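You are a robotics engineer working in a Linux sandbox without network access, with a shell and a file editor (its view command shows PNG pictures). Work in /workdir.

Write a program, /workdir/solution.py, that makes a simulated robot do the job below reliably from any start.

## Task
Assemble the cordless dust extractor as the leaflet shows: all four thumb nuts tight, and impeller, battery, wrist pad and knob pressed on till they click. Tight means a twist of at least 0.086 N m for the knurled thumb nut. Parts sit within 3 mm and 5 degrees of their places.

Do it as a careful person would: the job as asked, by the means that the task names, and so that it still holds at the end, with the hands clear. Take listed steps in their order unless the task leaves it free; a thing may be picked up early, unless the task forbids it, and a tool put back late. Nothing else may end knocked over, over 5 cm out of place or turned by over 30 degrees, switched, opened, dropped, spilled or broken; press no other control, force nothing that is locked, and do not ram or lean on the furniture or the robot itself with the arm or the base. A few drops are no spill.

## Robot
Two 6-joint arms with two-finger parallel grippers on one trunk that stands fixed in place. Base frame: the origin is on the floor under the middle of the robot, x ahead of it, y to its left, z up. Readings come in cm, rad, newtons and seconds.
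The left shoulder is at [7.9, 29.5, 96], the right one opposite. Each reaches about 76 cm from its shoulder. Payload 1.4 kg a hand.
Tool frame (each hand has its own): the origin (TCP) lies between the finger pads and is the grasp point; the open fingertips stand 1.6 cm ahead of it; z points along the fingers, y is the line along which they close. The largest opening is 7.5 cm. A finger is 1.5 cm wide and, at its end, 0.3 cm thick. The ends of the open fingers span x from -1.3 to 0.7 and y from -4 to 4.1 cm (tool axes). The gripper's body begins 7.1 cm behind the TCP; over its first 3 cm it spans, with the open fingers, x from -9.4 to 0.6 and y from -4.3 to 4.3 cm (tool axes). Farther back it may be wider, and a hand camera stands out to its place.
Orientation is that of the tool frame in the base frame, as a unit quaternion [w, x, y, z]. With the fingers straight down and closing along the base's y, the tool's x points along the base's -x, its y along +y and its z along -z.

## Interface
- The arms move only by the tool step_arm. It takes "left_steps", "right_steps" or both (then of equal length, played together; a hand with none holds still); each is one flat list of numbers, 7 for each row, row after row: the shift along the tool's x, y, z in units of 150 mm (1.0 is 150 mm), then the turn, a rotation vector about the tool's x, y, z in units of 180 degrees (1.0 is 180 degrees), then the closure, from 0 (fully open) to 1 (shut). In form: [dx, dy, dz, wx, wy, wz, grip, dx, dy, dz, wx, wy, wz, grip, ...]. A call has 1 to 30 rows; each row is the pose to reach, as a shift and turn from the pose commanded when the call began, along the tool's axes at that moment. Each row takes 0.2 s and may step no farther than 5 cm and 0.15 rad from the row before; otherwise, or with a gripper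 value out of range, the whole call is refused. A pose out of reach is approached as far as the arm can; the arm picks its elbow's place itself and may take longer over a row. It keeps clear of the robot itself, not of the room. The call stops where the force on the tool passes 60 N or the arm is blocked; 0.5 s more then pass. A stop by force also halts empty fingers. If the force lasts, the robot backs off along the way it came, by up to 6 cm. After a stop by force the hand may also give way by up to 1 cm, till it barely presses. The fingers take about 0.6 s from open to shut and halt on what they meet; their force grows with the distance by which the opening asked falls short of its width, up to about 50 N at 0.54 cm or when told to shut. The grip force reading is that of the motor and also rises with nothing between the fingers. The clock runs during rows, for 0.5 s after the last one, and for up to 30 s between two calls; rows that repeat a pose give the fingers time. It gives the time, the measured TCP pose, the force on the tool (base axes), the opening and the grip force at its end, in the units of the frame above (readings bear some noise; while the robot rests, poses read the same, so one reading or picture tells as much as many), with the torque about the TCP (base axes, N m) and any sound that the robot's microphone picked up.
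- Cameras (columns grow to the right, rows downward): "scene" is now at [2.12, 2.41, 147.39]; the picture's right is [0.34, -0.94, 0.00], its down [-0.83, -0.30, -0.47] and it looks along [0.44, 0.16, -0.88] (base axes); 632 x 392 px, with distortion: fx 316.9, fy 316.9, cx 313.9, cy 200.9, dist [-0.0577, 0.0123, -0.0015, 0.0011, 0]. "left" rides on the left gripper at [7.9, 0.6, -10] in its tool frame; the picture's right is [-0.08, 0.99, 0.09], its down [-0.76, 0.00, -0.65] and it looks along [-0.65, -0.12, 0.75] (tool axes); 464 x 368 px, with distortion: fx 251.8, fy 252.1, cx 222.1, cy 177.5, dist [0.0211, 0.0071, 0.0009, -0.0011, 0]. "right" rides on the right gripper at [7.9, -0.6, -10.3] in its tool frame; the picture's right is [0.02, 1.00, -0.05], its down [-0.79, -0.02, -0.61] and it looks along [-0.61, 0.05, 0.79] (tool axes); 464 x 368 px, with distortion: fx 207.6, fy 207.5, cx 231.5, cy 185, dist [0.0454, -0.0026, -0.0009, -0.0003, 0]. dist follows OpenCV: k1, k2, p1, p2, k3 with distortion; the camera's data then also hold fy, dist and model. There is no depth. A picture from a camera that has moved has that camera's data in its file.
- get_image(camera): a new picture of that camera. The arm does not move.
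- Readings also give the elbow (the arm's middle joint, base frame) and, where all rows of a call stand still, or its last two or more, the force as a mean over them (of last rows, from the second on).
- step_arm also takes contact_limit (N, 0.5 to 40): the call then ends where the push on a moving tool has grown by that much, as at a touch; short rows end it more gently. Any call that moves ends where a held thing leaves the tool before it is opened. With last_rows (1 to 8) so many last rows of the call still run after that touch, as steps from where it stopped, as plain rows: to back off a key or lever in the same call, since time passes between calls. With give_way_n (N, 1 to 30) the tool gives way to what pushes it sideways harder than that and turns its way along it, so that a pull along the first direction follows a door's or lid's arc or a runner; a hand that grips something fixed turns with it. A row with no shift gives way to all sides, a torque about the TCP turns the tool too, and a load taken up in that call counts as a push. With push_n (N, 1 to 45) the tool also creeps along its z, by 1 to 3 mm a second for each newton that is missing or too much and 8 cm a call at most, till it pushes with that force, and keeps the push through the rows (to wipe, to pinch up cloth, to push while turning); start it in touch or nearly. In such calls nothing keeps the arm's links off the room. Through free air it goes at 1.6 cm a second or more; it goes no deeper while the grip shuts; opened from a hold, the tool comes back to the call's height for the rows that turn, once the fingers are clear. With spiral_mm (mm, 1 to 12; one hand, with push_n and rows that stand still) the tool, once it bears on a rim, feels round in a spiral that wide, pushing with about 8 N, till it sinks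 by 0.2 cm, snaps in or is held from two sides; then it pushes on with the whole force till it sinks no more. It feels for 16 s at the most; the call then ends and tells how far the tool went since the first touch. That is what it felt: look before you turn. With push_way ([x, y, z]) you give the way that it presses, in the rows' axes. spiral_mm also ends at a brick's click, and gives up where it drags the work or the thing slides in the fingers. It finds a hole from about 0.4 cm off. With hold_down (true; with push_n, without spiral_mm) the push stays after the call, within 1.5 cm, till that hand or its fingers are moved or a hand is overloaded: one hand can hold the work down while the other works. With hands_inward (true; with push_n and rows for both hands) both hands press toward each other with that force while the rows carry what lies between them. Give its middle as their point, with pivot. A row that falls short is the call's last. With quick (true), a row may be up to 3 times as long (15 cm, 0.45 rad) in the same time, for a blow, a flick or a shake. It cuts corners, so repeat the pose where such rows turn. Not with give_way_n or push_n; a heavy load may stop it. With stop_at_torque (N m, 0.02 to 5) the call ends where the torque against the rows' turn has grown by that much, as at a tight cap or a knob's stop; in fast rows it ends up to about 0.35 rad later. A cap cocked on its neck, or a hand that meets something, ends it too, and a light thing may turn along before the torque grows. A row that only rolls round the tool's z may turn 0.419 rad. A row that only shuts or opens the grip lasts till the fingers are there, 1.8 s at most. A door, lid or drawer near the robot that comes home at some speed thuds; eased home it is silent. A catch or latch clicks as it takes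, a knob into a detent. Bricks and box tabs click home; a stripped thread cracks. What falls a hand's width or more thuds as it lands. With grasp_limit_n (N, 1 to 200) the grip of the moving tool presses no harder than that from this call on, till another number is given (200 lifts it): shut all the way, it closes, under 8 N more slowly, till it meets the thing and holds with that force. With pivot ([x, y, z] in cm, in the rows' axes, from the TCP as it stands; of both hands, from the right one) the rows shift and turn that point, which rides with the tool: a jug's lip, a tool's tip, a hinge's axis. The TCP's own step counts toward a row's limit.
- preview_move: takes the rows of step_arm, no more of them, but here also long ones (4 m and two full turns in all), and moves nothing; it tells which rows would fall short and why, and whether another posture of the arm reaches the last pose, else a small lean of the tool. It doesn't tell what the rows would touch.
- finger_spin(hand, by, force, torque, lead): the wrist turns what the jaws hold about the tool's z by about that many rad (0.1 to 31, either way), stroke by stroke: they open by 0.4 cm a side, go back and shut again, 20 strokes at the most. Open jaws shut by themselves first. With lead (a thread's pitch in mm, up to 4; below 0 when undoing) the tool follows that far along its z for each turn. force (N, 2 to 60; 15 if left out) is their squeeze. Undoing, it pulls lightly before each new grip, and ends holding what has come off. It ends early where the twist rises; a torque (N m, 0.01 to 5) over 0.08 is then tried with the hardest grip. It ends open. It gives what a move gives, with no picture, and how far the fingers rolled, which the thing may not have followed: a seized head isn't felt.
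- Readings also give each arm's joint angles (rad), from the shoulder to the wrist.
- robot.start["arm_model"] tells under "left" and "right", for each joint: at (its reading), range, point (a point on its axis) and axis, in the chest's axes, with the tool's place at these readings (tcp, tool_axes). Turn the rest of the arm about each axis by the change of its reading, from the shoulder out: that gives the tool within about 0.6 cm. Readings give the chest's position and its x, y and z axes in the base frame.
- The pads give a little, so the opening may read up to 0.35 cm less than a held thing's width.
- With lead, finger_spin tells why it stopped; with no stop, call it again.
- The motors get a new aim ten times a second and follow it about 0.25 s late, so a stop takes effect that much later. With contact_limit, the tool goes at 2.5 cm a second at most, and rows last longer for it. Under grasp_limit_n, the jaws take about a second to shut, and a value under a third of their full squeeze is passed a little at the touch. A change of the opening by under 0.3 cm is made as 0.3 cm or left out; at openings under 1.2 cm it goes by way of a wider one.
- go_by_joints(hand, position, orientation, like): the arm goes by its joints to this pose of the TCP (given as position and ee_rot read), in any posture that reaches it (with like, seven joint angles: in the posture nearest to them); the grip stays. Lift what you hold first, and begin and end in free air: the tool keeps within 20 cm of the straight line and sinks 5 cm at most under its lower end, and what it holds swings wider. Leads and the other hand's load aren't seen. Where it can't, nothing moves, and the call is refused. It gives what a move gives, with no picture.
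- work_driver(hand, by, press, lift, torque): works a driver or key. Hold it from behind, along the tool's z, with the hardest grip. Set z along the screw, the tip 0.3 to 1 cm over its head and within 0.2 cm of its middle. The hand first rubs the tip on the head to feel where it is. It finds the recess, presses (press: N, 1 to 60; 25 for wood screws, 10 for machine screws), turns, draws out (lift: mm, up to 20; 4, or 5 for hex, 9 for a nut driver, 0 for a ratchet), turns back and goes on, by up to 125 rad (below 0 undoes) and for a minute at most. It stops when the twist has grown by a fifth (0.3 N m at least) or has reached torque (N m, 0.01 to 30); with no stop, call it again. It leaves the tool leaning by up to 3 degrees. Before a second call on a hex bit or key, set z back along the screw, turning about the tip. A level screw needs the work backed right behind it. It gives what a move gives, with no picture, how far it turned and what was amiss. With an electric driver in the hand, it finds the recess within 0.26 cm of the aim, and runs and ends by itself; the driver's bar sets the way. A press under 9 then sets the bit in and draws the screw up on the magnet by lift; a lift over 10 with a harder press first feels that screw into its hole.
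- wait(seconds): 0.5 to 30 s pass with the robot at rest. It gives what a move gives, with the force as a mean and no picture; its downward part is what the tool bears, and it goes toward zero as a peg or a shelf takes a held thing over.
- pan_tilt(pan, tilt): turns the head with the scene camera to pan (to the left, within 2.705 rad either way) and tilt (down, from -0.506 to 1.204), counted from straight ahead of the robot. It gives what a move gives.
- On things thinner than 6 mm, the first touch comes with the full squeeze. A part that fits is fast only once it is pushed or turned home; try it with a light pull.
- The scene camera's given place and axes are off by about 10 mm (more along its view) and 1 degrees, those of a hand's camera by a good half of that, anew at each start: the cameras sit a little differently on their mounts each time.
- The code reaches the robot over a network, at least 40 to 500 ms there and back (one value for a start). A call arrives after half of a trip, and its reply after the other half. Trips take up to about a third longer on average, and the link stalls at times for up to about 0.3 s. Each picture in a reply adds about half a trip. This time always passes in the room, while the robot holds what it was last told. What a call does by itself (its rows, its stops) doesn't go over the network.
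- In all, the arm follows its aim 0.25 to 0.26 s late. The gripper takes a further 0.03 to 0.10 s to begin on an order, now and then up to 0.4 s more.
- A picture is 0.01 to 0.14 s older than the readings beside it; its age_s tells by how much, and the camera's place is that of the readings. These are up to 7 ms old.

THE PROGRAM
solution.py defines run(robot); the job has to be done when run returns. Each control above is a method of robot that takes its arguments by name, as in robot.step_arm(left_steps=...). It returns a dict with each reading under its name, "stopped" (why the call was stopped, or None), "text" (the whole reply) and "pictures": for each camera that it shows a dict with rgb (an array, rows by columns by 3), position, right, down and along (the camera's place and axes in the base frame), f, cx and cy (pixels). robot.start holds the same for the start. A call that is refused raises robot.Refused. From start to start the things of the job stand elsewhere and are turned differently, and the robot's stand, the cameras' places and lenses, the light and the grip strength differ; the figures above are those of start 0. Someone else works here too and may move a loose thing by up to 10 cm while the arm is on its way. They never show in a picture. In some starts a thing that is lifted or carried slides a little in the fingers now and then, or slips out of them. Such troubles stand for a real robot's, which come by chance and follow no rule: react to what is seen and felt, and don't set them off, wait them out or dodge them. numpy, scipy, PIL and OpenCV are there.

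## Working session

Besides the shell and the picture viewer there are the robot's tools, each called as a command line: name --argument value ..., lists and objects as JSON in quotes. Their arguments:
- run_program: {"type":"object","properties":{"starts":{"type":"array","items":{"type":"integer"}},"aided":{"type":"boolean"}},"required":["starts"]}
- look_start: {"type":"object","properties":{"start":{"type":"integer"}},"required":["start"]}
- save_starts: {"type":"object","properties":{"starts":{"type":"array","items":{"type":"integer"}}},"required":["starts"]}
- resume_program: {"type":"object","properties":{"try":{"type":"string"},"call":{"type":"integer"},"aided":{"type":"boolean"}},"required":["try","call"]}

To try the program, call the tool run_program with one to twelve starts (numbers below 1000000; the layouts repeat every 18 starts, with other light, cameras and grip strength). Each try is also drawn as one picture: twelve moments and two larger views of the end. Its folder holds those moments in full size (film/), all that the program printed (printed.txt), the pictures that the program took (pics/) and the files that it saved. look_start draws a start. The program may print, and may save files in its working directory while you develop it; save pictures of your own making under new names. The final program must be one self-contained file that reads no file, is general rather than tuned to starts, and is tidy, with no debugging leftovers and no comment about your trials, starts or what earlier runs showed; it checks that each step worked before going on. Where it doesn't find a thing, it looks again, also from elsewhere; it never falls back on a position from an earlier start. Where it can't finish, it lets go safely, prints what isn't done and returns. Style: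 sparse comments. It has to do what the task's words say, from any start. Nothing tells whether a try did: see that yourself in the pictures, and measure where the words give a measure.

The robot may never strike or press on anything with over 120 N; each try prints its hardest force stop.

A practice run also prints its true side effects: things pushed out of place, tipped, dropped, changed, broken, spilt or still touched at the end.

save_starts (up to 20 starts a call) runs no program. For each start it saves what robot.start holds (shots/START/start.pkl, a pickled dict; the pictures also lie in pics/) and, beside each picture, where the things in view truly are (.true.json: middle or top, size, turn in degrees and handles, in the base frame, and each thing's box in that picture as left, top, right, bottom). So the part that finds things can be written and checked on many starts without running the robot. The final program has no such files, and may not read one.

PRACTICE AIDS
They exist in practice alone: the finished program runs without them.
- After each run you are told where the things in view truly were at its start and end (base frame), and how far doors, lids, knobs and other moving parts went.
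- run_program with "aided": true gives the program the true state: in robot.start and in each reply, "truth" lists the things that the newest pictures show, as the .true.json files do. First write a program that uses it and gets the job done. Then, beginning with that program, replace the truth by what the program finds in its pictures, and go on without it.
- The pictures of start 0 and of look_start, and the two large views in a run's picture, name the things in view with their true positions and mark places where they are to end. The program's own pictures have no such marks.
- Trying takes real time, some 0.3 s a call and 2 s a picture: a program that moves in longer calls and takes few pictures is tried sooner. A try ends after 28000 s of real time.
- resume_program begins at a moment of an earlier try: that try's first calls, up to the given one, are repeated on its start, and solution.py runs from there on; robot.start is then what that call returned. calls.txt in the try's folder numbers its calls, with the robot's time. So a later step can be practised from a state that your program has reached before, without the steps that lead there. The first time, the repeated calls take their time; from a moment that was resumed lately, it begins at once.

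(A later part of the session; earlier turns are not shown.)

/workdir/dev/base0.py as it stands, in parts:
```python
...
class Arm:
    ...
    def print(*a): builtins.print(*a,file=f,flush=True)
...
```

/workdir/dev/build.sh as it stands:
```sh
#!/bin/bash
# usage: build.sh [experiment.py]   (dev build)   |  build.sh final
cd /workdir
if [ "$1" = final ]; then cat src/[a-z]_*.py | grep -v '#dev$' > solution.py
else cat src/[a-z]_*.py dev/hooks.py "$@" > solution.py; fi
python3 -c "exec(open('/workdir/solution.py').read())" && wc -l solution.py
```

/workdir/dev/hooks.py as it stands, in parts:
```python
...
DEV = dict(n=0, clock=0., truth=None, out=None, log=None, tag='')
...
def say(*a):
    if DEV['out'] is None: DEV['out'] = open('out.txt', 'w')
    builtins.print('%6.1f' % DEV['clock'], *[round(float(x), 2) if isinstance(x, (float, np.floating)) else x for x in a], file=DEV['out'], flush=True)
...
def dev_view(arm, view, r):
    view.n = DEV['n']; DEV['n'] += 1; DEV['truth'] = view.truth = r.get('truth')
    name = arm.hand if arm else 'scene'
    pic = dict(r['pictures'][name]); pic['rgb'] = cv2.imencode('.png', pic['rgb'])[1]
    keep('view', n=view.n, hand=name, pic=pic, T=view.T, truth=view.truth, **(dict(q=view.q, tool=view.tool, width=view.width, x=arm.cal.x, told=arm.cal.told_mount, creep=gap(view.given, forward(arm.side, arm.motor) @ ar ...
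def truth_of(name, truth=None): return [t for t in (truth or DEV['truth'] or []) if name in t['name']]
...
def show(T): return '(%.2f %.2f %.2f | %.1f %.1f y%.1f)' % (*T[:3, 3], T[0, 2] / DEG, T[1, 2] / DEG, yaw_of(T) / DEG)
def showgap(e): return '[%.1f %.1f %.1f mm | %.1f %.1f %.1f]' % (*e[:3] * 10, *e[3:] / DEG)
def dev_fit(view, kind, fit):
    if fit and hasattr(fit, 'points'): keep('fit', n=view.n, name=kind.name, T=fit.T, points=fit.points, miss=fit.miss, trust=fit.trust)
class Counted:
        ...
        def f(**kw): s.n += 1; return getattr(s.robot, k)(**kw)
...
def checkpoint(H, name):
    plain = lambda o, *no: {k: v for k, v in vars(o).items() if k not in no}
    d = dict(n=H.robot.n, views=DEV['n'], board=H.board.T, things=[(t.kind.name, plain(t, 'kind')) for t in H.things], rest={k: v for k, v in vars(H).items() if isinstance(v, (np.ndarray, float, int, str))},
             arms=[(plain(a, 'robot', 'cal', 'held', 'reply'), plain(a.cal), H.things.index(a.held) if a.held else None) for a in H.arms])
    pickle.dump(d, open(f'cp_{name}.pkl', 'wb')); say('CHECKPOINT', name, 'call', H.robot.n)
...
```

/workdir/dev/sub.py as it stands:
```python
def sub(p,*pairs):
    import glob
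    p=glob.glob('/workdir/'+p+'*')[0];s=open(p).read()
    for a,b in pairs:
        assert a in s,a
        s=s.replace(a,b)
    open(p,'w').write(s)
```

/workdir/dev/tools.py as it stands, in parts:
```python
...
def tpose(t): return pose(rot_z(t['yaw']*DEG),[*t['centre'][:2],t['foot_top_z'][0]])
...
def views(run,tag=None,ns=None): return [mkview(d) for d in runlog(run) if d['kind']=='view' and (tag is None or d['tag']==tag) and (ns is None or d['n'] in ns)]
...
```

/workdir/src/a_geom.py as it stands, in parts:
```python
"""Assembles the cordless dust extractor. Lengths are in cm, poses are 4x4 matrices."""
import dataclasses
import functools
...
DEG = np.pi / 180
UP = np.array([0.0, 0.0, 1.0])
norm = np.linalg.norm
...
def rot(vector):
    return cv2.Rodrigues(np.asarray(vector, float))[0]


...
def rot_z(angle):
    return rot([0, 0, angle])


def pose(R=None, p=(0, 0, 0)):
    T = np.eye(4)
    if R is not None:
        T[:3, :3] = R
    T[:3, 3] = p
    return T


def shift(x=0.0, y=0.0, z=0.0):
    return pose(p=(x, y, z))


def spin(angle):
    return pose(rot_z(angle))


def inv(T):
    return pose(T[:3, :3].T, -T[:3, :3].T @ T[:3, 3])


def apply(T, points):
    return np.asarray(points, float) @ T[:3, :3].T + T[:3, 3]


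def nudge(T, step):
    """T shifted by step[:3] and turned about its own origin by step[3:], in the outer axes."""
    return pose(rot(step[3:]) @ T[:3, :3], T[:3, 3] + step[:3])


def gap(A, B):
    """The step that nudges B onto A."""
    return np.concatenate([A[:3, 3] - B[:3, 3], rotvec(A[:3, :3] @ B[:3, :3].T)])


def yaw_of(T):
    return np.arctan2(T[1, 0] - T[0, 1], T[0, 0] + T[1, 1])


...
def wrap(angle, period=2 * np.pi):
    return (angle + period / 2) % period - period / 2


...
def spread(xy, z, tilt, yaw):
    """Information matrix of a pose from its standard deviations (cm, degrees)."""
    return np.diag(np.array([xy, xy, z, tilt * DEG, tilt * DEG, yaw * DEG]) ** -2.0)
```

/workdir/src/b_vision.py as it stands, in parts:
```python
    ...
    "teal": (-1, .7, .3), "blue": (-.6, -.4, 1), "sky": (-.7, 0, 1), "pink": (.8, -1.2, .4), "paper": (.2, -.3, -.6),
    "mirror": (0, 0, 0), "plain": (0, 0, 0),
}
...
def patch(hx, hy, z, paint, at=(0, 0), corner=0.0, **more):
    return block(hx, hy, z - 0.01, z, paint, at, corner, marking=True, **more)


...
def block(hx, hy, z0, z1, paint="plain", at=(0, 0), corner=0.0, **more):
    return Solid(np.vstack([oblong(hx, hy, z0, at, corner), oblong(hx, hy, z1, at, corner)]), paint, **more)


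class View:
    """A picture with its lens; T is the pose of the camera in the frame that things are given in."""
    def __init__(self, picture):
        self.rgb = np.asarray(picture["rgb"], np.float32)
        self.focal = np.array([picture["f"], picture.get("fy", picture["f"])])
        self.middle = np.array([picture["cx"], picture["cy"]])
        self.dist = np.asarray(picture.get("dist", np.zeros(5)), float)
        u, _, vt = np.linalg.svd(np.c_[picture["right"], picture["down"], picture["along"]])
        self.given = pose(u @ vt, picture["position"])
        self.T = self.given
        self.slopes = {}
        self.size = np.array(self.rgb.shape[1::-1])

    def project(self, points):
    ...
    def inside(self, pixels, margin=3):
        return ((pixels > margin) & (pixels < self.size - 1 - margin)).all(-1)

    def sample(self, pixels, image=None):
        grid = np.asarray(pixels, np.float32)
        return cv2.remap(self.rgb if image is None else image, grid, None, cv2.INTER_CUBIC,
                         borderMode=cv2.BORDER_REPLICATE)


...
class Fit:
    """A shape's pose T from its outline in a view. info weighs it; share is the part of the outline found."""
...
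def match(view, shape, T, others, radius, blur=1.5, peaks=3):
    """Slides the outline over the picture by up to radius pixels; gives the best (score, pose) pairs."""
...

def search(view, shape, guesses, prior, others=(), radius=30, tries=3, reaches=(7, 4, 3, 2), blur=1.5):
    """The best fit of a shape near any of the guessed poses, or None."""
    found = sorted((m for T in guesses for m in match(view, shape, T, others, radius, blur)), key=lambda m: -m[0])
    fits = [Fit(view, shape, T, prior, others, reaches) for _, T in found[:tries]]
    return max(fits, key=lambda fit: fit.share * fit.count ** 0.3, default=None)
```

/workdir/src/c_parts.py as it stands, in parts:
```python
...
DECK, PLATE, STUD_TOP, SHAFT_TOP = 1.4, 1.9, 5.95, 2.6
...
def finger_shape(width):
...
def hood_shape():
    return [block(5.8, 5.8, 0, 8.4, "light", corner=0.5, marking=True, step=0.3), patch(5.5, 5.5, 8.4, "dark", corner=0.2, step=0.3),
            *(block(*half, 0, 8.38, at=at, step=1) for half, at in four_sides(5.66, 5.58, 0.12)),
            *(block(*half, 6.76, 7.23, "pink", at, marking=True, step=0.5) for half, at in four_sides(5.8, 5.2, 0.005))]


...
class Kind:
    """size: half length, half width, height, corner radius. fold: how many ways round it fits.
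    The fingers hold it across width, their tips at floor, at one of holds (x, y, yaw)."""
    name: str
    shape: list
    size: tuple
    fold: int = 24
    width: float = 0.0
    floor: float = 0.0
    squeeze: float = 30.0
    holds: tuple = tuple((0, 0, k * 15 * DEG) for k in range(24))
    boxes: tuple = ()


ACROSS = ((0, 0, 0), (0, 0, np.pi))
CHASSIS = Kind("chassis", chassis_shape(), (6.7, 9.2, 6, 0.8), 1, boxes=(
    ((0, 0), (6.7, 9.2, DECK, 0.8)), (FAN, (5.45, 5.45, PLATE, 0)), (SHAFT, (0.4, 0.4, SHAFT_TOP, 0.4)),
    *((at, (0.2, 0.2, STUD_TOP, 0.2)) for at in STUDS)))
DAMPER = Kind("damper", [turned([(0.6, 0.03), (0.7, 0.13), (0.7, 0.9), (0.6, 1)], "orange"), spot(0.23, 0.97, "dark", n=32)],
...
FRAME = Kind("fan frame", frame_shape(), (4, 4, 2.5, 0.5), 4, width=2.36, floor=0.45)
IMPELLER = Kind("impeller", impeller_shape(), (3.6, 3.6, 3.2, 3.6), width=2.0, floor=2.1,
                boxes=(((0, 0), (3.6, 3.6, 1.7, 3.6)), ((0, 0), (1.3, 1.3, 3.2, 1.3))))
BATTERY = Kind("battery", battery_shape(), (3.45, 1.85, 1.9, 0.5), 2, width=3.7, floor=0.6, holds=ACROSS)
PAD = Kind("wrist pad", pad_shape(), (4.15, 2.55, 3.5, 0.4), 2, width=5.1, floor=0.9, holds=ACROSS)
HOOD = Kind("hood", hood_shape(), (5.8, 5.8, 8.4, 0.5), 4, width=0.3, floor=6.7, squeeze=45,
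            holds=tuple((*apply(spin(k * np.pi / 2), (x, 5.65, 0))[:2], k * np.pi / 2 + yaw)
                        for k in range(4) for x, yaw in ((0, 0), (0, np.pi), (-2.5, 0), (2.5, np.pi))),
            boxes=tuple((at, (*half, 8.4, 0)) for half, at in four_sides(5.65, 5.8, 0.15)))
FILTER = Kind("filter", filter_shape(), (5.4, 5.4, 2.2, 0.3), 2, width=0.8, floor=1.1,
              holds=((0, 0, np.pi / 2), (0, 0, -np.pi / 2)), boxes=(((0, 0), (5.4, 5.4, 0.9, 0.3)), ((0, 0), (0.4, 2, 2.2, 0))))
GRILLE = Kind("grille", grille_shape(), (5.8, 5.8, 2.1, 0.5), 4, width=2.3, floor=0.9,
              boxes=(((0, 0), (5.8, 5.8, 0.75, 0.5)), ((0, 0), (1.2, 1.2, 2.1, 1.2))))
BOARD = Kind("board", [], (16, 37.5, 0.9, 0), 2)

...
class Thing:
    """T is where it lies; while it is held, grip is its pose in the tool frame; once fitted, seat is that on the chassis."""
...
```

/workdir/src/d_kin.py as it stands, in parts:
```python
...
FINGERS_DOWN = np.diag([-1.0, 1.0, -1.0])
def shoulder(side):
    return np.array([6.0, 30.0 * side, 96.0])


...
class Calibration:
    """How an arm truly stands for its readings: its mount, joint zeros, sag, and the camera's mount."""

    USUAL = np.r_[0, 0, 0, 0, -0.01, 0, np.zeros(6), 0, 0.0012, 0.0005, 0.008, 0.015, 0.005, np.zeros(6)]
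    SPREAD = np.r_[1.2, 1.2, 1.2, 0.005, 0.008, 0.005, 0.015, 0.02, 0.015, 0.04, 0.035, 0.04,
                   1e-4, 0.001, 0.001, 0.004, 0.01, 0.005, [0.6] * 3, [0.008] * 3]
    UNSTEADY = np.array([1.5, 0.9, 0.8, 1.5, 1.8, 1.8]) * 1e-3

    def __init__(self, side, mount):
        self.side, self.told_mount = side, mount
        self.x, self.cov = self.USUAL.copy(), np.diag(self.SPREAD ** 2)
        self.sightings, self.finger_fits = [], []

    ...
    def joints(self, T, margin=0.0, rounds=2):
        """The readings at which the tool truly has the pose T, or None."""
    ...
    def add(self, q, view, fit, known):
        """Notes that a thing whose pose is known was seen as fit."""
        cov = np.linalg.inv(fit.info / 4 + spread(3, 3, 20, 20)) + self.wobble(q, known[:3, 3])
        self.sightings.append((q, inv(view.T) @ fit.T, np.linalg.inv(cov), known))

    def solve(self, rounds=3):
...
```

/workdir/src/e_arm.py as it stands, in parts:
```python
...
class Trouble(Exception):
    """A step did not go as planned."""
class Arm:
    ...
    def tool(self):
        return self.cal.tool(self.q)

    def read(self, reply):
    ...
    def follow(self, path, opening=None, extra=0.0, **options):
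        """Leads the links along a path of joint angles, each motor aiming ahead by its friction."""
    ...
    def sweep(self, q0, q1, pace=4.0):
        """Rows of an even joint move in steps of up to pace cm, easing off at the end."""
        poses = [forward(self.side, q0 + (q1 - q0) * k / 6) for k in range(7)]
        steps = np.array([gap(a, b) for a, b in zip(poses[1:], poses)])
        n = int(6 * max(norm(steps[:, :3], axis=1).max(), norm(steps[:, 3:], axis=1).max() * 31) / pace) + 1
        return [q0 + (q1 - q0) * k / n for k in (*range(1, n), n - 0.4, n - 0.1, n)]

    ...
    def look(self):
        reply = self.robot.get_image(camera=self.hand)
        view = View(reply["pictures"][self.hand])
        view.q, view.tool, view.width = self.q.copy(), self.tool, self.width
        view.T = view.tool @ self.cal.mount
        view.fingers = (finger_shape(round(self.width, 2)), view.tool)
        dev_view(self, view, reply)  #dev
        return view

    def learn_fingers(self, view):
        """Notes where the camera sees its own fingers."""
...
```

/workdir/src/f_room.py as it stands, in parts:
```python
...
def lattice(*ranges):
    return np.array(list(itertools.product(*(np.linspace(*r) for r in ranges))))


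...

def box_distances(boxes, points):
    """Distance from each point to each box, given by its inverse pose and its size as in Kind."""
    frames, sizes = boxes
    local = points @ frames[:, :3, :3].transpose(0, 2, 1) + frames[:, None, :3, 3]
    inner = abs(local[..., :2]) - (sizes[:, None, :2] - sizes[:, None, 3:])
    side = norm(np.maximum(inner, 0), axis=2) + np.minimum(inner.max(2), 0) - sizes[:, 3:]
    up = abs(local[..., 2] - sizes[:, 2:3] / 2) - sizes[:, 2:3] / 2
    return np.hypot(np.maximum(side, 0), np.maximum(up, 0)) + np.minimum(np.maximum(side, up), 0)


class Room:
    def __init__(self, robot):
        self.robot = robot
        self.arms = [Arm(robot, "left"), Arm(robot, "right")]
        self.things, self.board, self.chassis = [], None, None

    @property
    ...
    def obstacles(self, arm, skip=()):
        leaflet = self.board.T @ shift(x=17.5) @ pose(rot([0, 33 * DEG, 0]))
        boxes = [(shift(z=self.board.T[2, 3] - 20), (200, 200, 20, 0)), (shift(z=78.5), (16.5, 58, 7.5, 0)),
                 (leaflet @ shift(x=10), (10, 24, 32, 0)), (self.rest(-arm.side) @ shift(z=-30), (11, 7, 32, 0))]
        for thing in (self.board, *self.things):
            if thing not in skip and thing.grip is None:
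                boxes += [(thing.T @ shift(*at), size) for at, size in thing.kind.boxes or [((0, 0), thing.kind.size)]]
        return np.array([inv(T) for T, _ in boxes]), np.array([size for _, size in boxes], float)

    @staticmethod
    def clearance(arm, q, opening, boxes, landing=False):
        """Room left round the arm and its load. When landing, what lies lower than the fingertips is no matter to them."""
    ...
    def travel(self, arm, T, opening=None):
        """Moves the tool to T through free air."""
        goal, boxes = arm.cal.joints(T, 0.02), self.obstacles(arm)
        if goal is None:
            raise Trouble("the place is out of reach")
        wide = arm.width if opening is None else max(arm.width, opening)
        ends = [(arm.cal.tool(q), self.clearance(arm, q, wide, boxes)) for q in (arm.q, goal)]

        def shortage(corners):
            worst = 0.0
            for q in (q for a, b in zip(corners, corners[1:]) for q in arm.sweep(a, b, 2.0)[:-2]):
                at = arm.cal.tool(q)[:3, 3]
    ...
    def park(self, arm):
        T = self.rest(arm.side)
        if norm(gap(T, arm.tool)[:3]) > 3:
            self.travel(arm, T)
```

View /workdir/v/a.png

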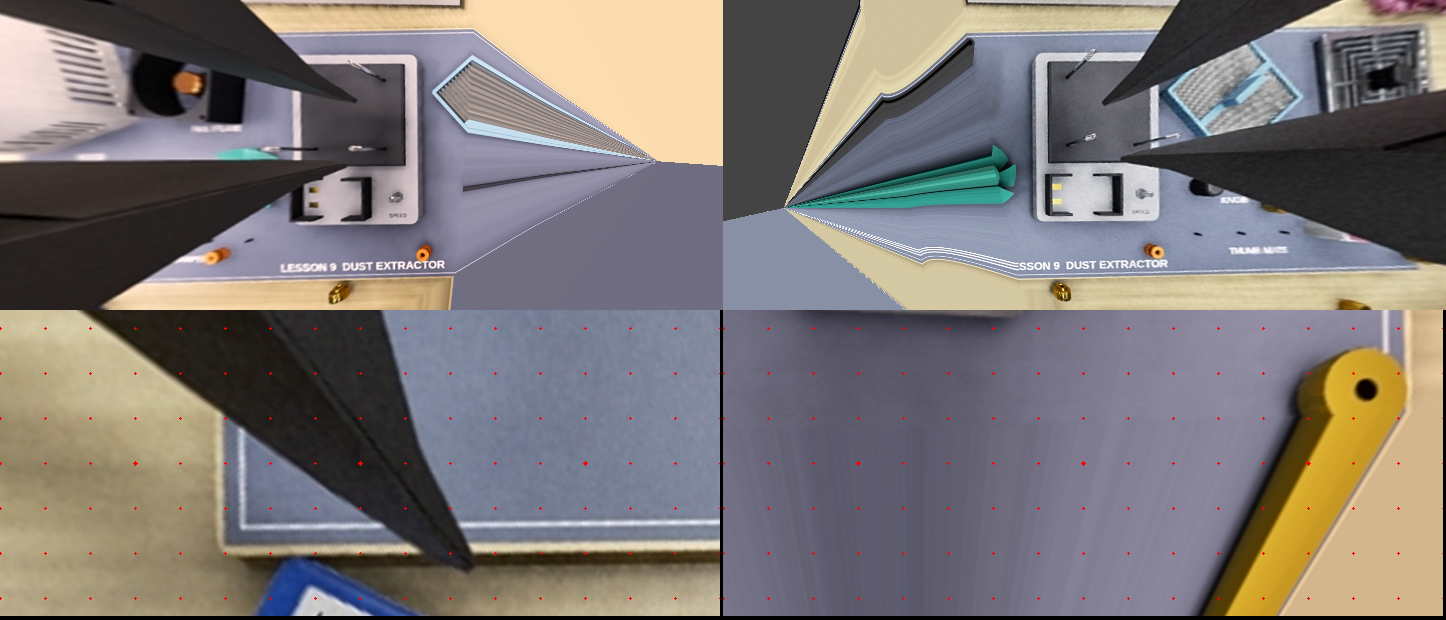

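```bash
cd /workdir; cat > /tmp/e.py <<'EOF'
exec(open('/workdir/dev/sub.py').read())
sub('src/c_',('BOARD = Kind("board", [], (16, 37.5, 0.9, 0), 2)','BOARD = Kind("board", [patch(14.5, 39.05, 0.9, "blue", step=0.5)], (14.7, 39.25, 0.9, 0), 2)'))
sub('src/d_',('1.2, 1.2, 1.2, 0.005, 0.008, 0.005,','1.3, 1.3, 1.3, 0.007, 0.009, 0.015,'))
EOF
python3 /tmp/e.py; cat > src/g_eyes.py <<'EOF'
# ---------------------------------------------------------------- finding things

TABLE_HEIGHT = 74.5


def flat(T):
    return pose(rot_z(yaw_of(T)), T[:3, 3])


def slide_to(T, z, eye):
    """T moved along the line of sight to the height z."""
    ray = T[:3, 3] - eye
    return shift(*ray * (z - T[2, 3]) / ray[2]) @ T


def find_board(view):
    """The best fit of the board to the bluish patches of a picture."""
    grid = lattice((5, 105, 201), (-75, 75, 301), (TABLE_HEIGHT, TABLE_HEIGHT, 1)).reshape(201, 301, 3)
    colour = cv2.blur(view.sample(view.project(grid)), (3, 3))
    blue = (colour[..., 2] - colour[..., 0]) / (colour.sum(2) + 60)
    guesses = []
    for share in (88, 90, 92):
        mask = cv2.morphologyEx(np.uint8(blue > np.percentile(blue, share)), cv2.MORPH_OPEN, np.ones((3, 3)))
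        _, labels, stats, _ = cv2.connectedComponentsWithStats(mask)
        middle, (a, b), angle = cv2.minAreaRect(np.float32(grid[labels == 1 + stats[1:, 4].argmax()][:, :2]))
        yaw = wrap((angle + 90 * (a > b)) * DEG, np.pi)
        guesses += [pose(rot_z(yaw + k * 1.5 * DEG), (*middle, TABLE_HEIGHT + z)) for k in range(-2, 3) for z in (-2, 0, 2)]
    return search(view, BOARD.shape, guesses, spread(2, 1, 0.5, 3), radius=40, tries=5)


def resting(kind, T, eye, board, margin):
    """The poses in which a thing seen at T can rest: on the board, on the table, or across the board's edge."""
    table, step = board[2, 3], BOARD.size[2]
    poses = []
    for z in (step, 0, step / 2)[:2 if kind.small else 3]:
        here = slide_to(flat(T), table + z, eye)
        local = apply(inv(board), here[:3, 3])[:2]
        beyond = abs(local) - BOARD.size[:2]
        side = beyond.argmax()
        out, beyond = board[:3, side] * np.sign(local[side]), beyond[side]
        half = abs(out @ here[:3, :2]) @ np.subtract(kind.size[:2], kind.size[3]) + kind.size[3]
        if z == step and beyond < margin or z == 0 and beyond > half - margin:
            poses.append(here)
        elif z == step / 2 and -margin < beyond < half + margin:
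            tilt = step / (beyond + half)
            poses.append(nudge(slide_to(here, table + half * tilt, eye), np.r_[0, 0, 0, tilt * np.cross(UP, out)]))
    return poses or resting(kind, T, eye, board, margin + 0.2)


def merit(fit):
    return fit.share * fit.count ** 0.3


def find_large(view, kind, board, places, others, yaws=None):
    """The best fit of a large part within some 7 cm of any of the places, or None."""
    period = 2 * np.pi / (7 if kind is IMPELLER else kind.fold)
    yaws = np.linspace(0, period, round(period / 0.2), endpoint=False) if yaws is None else yaws
    eye, found = view.T[:3, 3], []
    for place in places:
        if view.inside(view.project(place), -10):
            scale = view.focal[0] / norm(place - eye)
            blur = 1.2 if scale < 6 else 2
            found += [m for yaw in yaws for m in match(view, kind.shape, pose(rot_z(yaw), place), (), 7.5 * scale, blur, 2)]
    fits, tried = [], []
    for _, T in sorted(found, key=lambda m: -m[0]):
        if len(tried) < 10 and sum(norm(T[:3, 3] - at) < 3 for at in tried) < 3:
            tried.append(T[:3, 3])
            fits += [Fit(view, kind.shape, rest, spread(1, 0.1, 0.5, 6), others, (4, 3, 2, 2))
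                     for rest in resting(kind, T, eye, board, 0.8)]
    return sorted(fits, key=merit, reverse=True)


EOF
python3 - <<'EOF'
exec(open('/workdir/dev/sub.py').read())
sub('src/c_',('''    boxes: tuple = ()

''','''    boxes: tuple = ()

    @property
    def small(self):
        return self.size[0] < 2

'''))
EOF
cat > /tmp/a.py <<'EOF'
exec(open('/workdir/dev/tools.py').read())
NAMES={'chassis':CHASSIS,'fan frame':FRAME,'impeller':IMPELLER,'battery':BATTERY,'wrist pad':PAD,'hood':HOOD,'filter':FILTER,'grille':GRILLE}
for r in sorted(glob.glob('runs/016*'))[int(sys.argv[1])::2]:
    v=views(r[5:])[0]; t0=time.time(); f=find_board(v); C=tpose(truth_of('chassis',v.truth)[0])
    print(r,round(f.share,2),show(f.T),'true table',C[2,3]-.9,[t['tilt'] for t in truth_of('knob',v.truth)])
    fix=nudge(v.T,np.r_[0,0,0,np.cross(f.T[:3,2],UP)])@inv(v.T); v.T=fix@v.T; B=flat(fix@f.T); out=[];others=[]
    for n,k in NAMES.items():
        if k is CHASSIS: F=find_large(v,k,B,apply(B,lattice((-5,5,2),(-10,10,3),(.9,.9,1))),(),yaw_of(B)+np.add.outer([np.pi/2,-np.pi/2],np.arange(-2,3)*.15).ravel()); W=F[0].T@inv(C)
        else: F=find_large(v,k,B,apply(B,lattice((-15,11,3),(-40,40,7),(.9,.9,1))),others)
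        T=W@tpose(truth_of(n,v.truth)[0]); ok=[norm(f.T[:2,3]-T[:2,3])<1.5 and (k is IMPELLER or abs(wrap(yaw_of(f.T)-yaw_of(T),2*np.pi/k.fold))<.1) for f in F]
        g=[f for f,o in zip(F,ok) if o][:1]; b=[f for f,o in zip(F,ok) if not o][:1]
        out.append('%s%s %s/%s'%('' if ok[0] else '!!',n[-5:],'%.2f'%g[0].share if g else '-','%.2f'%b[0].share if b else '-'))
    print('   ',' | '.join(out),round(time.time()-t0))
EOF
export OMP_NUM_THREADS=1 OPENBLAS_NUM_THREADS=1; python3 /tmp/a.py 0 > /tmp/o0 & python3 /tmp/a.py 1 > /tmp/o1; wait; cat /tmp/o0 /tmp/o1
```

```text
runs/016_start18 0.86 (50.82 3.10 71.92 | 1.0 -0.1 y3.0) true table 74.1 []
    assis 0.99/0.63 | frame 0.90/0.48 | eller 0.97/0.35 | ttery 0.99/0.45 | t pad 0.92/0.50 | hood 0.83/0.39 | ilter 0.89/0.62 | rille 0.85/0.57 7
runs/016_start20 0.94 (55.86 3.30 72.61 | -0.2 -0.1 y36.9) true table 74.39999999999999 []
    assis 1.00/0.47 | frame 0.93/0.58 | eller 0.97/0.34 | ttery 1.00/0.47 | t pad 0.95/0.62 | hood 0.91/0.56 | ilter 0.81/0.61 | rille 0.67/0.58 6
runs/016_start22 0.78 (34.29 1.05 70.94 | 1.5 0.3 y-0.3) true table 73.39999999999999 [0]
    assis 1.00/0.60 | frame 0.91/0.58 | eller 0.98/0.39 | ttery 0.91/0.57 | t pad 0.83/0.40 | hood 0.84/0.43 | ilter 0.96/0.71 | rille 0.77/0.45 6
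runs/016_start24 0.83 (46.77 12.23 73.99 | 0.5 -0.3 y5.3) true table 74.8 []
    assis 0.97/0.64 | frame 0.91/0.58 | eller 0.98/0.40 | ttery 0.96/0.61 | t pad 0.85/0.56 | hood 0.90/0.56 | ilter 0.93/0.77 | rille 0.96/0.61 6
runs/016_start26 0.86 (42.95 -14.85 73.71 | 0.8 0.3 y-6.8) true table 74.69999999999999 []
    assis 0.99/0.59 | frame 0.87/0.59 | eller 0.99/0.34 | ttery 1.00/0.56 | t pad 0.82/0.44 | hood 0.87/0.35 | ilter 0.94/0.75 | rille 0.98/0.63 6
runs/016_start31 0.67 (32.89 14.09 72.61 | 0.7 0.3 y7.4) true table 73.6 [0]
    assis 1.00/0.54 | frame 0.89/0.50 | eller 0.97/0.31 | ttery 0.74/0.63 | t pad 0.94/0.55 | hood 0.91/0.49 | ilter 0.89/0.78 | rille 0.93/0.44 7
runs/016_start19 0.82 (46.35 -6.14 74.81 | 0.9 -0.1 y-0.5) true table 74.8 []
    assis 0.99/0.62 | frame 0.90/0.66 | eller 0.98/0.34 | ttery 0.88/0.45 | t pad 0.94/0.65 | !!hood -/0.47 | ilter 0.89/0.82 | rille 0.86/0.43 7
runs/016_start21 0.82 (49.55 -4.96 74.00 | 0.4 0.3 y1.5) true table 74.19999999999999 []
    assis 0.99/0.48 | frame 0.89/0.55 | eller 0.99/0.29 | ttery 0.92/0.40 | t pad 0.94/0.55 | hood 0.85/0.50 | ilter 0.97/0.60 | rille 0.80/0.45 6
runs/016_start23 0.86 (42.54 -6.18 72.54 | 0.6 -0.2 y-2.5) true table 74.3 []
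    assis 0.98/0.58 | frame 0.88/0.72 | eller 1.00/0.37 | ttery 1.00/0.59 | t pad 0.86/0.44 | hood 0.93/0.57 | ilter 0.84/0.74 | rille 0.95/0.53 7
runs/016_start25 0.89 (49.86 -9.22 71.99 | 0.9 0.6 y-1.7) true table 73.8 []
    assis 1.00/0.53 | frame 0.91/0.55 | eller 0.97/0.41 | ttery 0.89/0.49 | t pad 0.75/0.39 | hood 0.88/0.48 | ilter 0.97/0.70 | rille 0.78/0.59 6
runs/016_start28 0.82 (53.35 3.00 72.24 | 1.4 0.2 y5.1) true table 73.3 []
    assis 1.00/0.56 | frame 0.88/0.54 | eller 0.99/0.32 | ttery 0.81/0.46 | t pad 0.94/0.32 | hood 0.85/0.53 | ilter 0.82/0.61 | rille 0.84/0.41 7
runs/016_start33 0.7 (43.40 2.45 73.43 | 1.0 -0.3 y0.6) true table 74.3 []
    assis 1.00/0.53 | frame 0.93/0.61 | eller 0.99/0.36 | ttery 1.00/0.77 | t pad 0.97/0.61 | hood 0.88/0.42 | ilter 0.84/0.70 | rille 0.97/0.63 7
```

```bash
cd /workdir; cat > /tmp/e.py <<'EOF'
exec(open('/workdir/dev/sub.py').read())
sub('src/b_',('''"mirror": (0, 0, 0),''','''"white": (0, .25, .75), "mirror": (0, 0, 0),'''),
 ('''        self.slopes = {}
''','''        self.slopes, self.fingers = {}, ([], np.eye(4))
'''),
 ('''    return max(fits, key=lambda fit: fit.share * fit.count ** 0.3, default=None)''','''    return max(fits, key=merit, default=None)'''),
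 ('''def search(view''','''def merit(fit):
    return fit.share * fit.count ** 0.3


def search(view'''))
sub('src/c_',('block(5.8, 5.8, 0, 8.4, "light"','block(5.8, 5.8, 0, 8.4, "white"'))
sub('src/f_',('(shift(z=78.5), (16.5, 58, 7.5, 0))','(shift(*arm.cal.x[:2], 78.5 + arm.cal.x[2]), (16.5, 58, 7.5, 0))'))
s=open('src/g_eyes.py').read()
s=s[:s.index('def merit')]+'''class Eyes(Room):
    def in_the_way(self, view, near, *skip):
        return [view.fingers] + [t.body for t in self.things if t not in skip and norm(t.T[:3, 3] - near) < 20]

    def vacant(self, point, *skip):
        """Whether a part that is not yet known could lie at this point."""
        x, y, _ = apply(inv(self.board.T), point)
        taken = [(t.T, t.kind.size) for t in self.things if t not in skip]
        return -32 < x < 16.5 and abs(y) < 55 and not (taken and box_distances(packed(taken), point[None] + UP).min() < 0.3)

    def find_large(self, view, kind, places, *skip):
        """The best fit of a large part within some 7 cm of any of the places, or None."""
        period = 2 * np.pi / (7 if kind is IMPELLER else kind.fold)
        eye, found, fits, tried = view.T[:3, 3], [], [], []
        for place, yaw in itertools.product(places, np.linspace(0, period, round(period / 0.2), endpoint=False)):
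            if view.inside(view.project(place), -30):
                scale = view.focal[0] / norm(place - eye)
                found += match(view, kind.shape, pose(rot_z(yaw), place), [view.fingers], 7.5 * scale, 1.2 if scale < 6 else 2, 2)
        for _, T in sorted(found, key=lambda m: -m[0]):
            at = slide_to(T, self.level, eye)[:3, 3]
            if len(tried) < 10 and sum(norm(at - p) < 3 for p in tried) < 3 and self.vacant(at, *skip) and view.inside(view.project(at)):
                tried.append(at)
                fits += [Fit(view, kind.shape, rest, spread(1, 0.1, 0.5, 6), self.in_the_way(view, at, *skip), (5, 3, 2, 2))
                         for rest in resting(kind, T, eye, self.board.T, 0.8)]
        fit = max(fits, key=merit, default=None)
        say("  large", view.n, kind.name, fit and (round(fit.share, 2), int(fit.count), show(fit.T))); dev_fit(view, kind, fit)  #dev
        return fit if fit and fit.share > 0.6 and fit.count > 30 else None

    def overview(self, pan=0.0):
        """A picture from the head, its camera set right by the board."""
        self.robot.pan_tilt(pan=pan, tilt=1.1)
        reply = self.robot.get_image(camera="scene")
        view = View(reply["pictures"]["scene"])
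        fit = find_board(view)
        if not fit or fit.share < 0.45:
            raise Trouble("the board is not in sight")
        if self.board is None:
            upright = nudge(view.T, np.r_[0, 0, 0, np.cross(fit.T[:3, 2], UP)]) @ inv(view.T)
            self.board = Thing(BOARD, flat(upright @ fit.T))
        view.T = self.board.T @ inv(fit.T) @ view.T
        dev_view(None, view, reply)  #dev
        return view

    def look(self, arm):
        view = arm.look()
        if arm.held:
            arm.held.T = view.tool @ arm.held.grip
        return view

    def peer(self, arm, point, distance, slants, opening=None):
        """A picture of a point from the first slant (yaw, pitch, lean in degrees) that can be had, or None."""
        boxes, out = self.obstacles(arm), point - shoulder(arm.side)
        for yaw, pitch, lean in np.array(slants) * DEG:
            T = pose(rot_z(np.arctan2(out[1], out[0]) + yaw) @ rot([0, -pitch, 0]) @ rot([lean, 0, 0]) @ FINGERS_DOWN)
            T = shift(*point - apply(T @ arm.cal.mount, [0, -0.15 * distance, distance])) @ T
            T = shift(z=max(0, self.level + 12 - T[2, 3])) @ T
            q, sight = arm.cal.joints(T, 0.06), np.linspace(point, (T @ arm.cal.mount)[:3, 3], 10)[3:]
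            if q is not None and self.clearance(arm, q, 7.5, boxes) > 2 and box_distances(boxes, sight).min() > 0.5:
                with contextlib.suppress(Trouble):
                    self.travel(arm, T, opening)
                    return self.look(arm)
        return None

    def calibrate(self, arm):
        """Looks at the chassis from several sides to learn how the arm and its camera truly stand."""
        known, views = self.chassis.T, []
        DEV["tag"] = "cal"  #dev
        for yaw, pitch, lean, opening in ((0, 0, 0, 7.5), (-35, 10, 0, 3), (-80, 15, 20, 2), (0, 25, 0, 1.6),
                                          (80, 15, -20, 2.5), (35, 10, 0, 3.5), (0, -15, 0, 5)):
            slants = [(yaw, pitch, lean), (yaw * 0.8, pitch + 10, lean * 1.3), (yaw * 0.7, pitch + 20, lean * 1.3), (yaw, pitch - 15, 0)]
            view = self.peer(arm, apply(known, [0, 0, DECK]), 25, slants, opening)
            if view is None:
                continue
            views.append(view)
            arm.learn_fingers(view)
            arm.cal.solve()
            arm.place(view)
            rough = len(arm.cal.sightings) < 3
            guesses = [known @ spin(a * DEG) for a in ((-5, 0, 5) if rough else (0,))]
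            fit = search(view, CHASSIS.shape, guesses, spread(2, 2, 4, 5), [view.fingers], 60 if rough else 25)
            say("cal", view.n, fit and (round(fit.share, 2), int(fit.count), showgap(gap(fit.T, known)))); dev_fit(view, CHASSIS, fit)  #dev
            if fit and fit.share > 0.6:
                arm.cal.add(view.q, view, fit, known)
                arm.cal.solve()
        say(arm.cal.x[:3], arm.cal.x[3:18] * 1e3, arm.cal.x[18:21], arm.cal.x[21:] * 1e3)  #dev
        if len(arm.cal.sightings) < 3:
            raise Trouble(f"the {arm.hand} hand cannot see the chassis")
        return [arm.place(view) for view in views]


'''
open('src/g_eyes.py','w').write(s)
sub('src/a_',('import dataclasses','import contextlib\nimport dataclasses'))
sub('src/e_',('''        view.q, view.tool, view.width = self.q.copy(), self.tool, self.width
        view.T = view.tool @ self.cal.mount
        view.fingers = (finger_shape(round(self.width, 2)), view.tool)
        dev_view(self, view, reply)  #dev
        return view
''','''        view.q, view.width = self.q.copy(), self.width
        self.place(view)  #dev
        dev_view(self, view, reply)  #dev
        return self.place(view)

    def place(self, view):
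        view.tool = self.cal.tool(view.q)
        view.T = view.tool @ self.cal.mount
        view.fingers = (finger_shape(round(view.width, 2)), view.tool)
        return view
'''))
sub('src/f_',('''def box_distances(boxes, points):
    """Distance from each point to each box, given by its inverse pose and its size as in Kind."""
''','''def packed(boxes):
    """Boxes, given as pairs of a pose and a size as in Kind, made ready for box_distances."""
    return np.array([inv(T) for T, _ in boxes]), np.array([size for _, size in boxes], float)


def box_distances(boxes, points):
'''),('''        return np.array([inv(T) for T, _ in boxes]), np.array([size for _, size in boxes], float)

    @static''','''        return packed(boxes)

    @static'''),
('''        goal, boxes = arm.cal.joints(T, 0.02), self.obstacles(arm)
''','''        other = self.arms[arm is self.arms[0]]
        if arm is not self.active:
            self.park(other)
            self.active = arm
        goal, boxes = arm.cal.joints(T, 0.02), self.obstacles(arm)
'''),('''        self.things, self.board, self.chassis = [], None, None
''','''        self.things, self.board, self.chassis, self.active = [], None, None, None
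'''),('''        T = self.rest(arm.side)
        if norm(gap(T, arm.tool)[:3]) > 3:
            self.travel(arm, T)
''','''        if arm is self.active:
            self.travel(arm, self.rest(arm.side))
            self.active = None
'''))
EOF
python3 /tmp/e.py; cat > dev/e5.py <<'EOF'
def run(robot):
    H = Eyes(Counted(robot))
    for a in H.arms: a.follow(a.sweep(a.q, a.cal.joints(H.rest(a.side))))
    v = H.overview()
    for k in (CHASSIS, IMPELLER, FRAME, PAD, HOOD, FILTER, GRILLE, BATTERY):
        f = H.find_large(v, k, apply(H.board.T, lattice((-5, 5, 2), (-10, 10, 3), (.9, .9, 1)) if k is CHASSIS else lattice((-15, 11, 3), (-40, 40, 7), (.9, .9, 1))))
        if f: H.things.append(Thing(k, f.T))
    H.chassis = H.things[0]; H.chassis.T = slide_to(flat(H.chassis.T), H.level, v.T[:3, 3])
    for a in H.arms[::-1]:
        H.calibrate(a); DEV['tag'] = 'survey'
        for y in (4, 20, 36):
            v = H.peer(a, apply(H.board.T, [-10, y * a.side, .9]), 24, [(0, -20, 0), (0, -35, 0), (0, 0, 0), (0, 15, 0), (60, -20, 0), (-60, -20, 0), (0, 30, 0)], 1.6)
            say('survey', v and v.n)
    checkpoint(H, 'cal')
EOF
dev/build.sh dev/e5.py
```

```text
1295 solution.py
```

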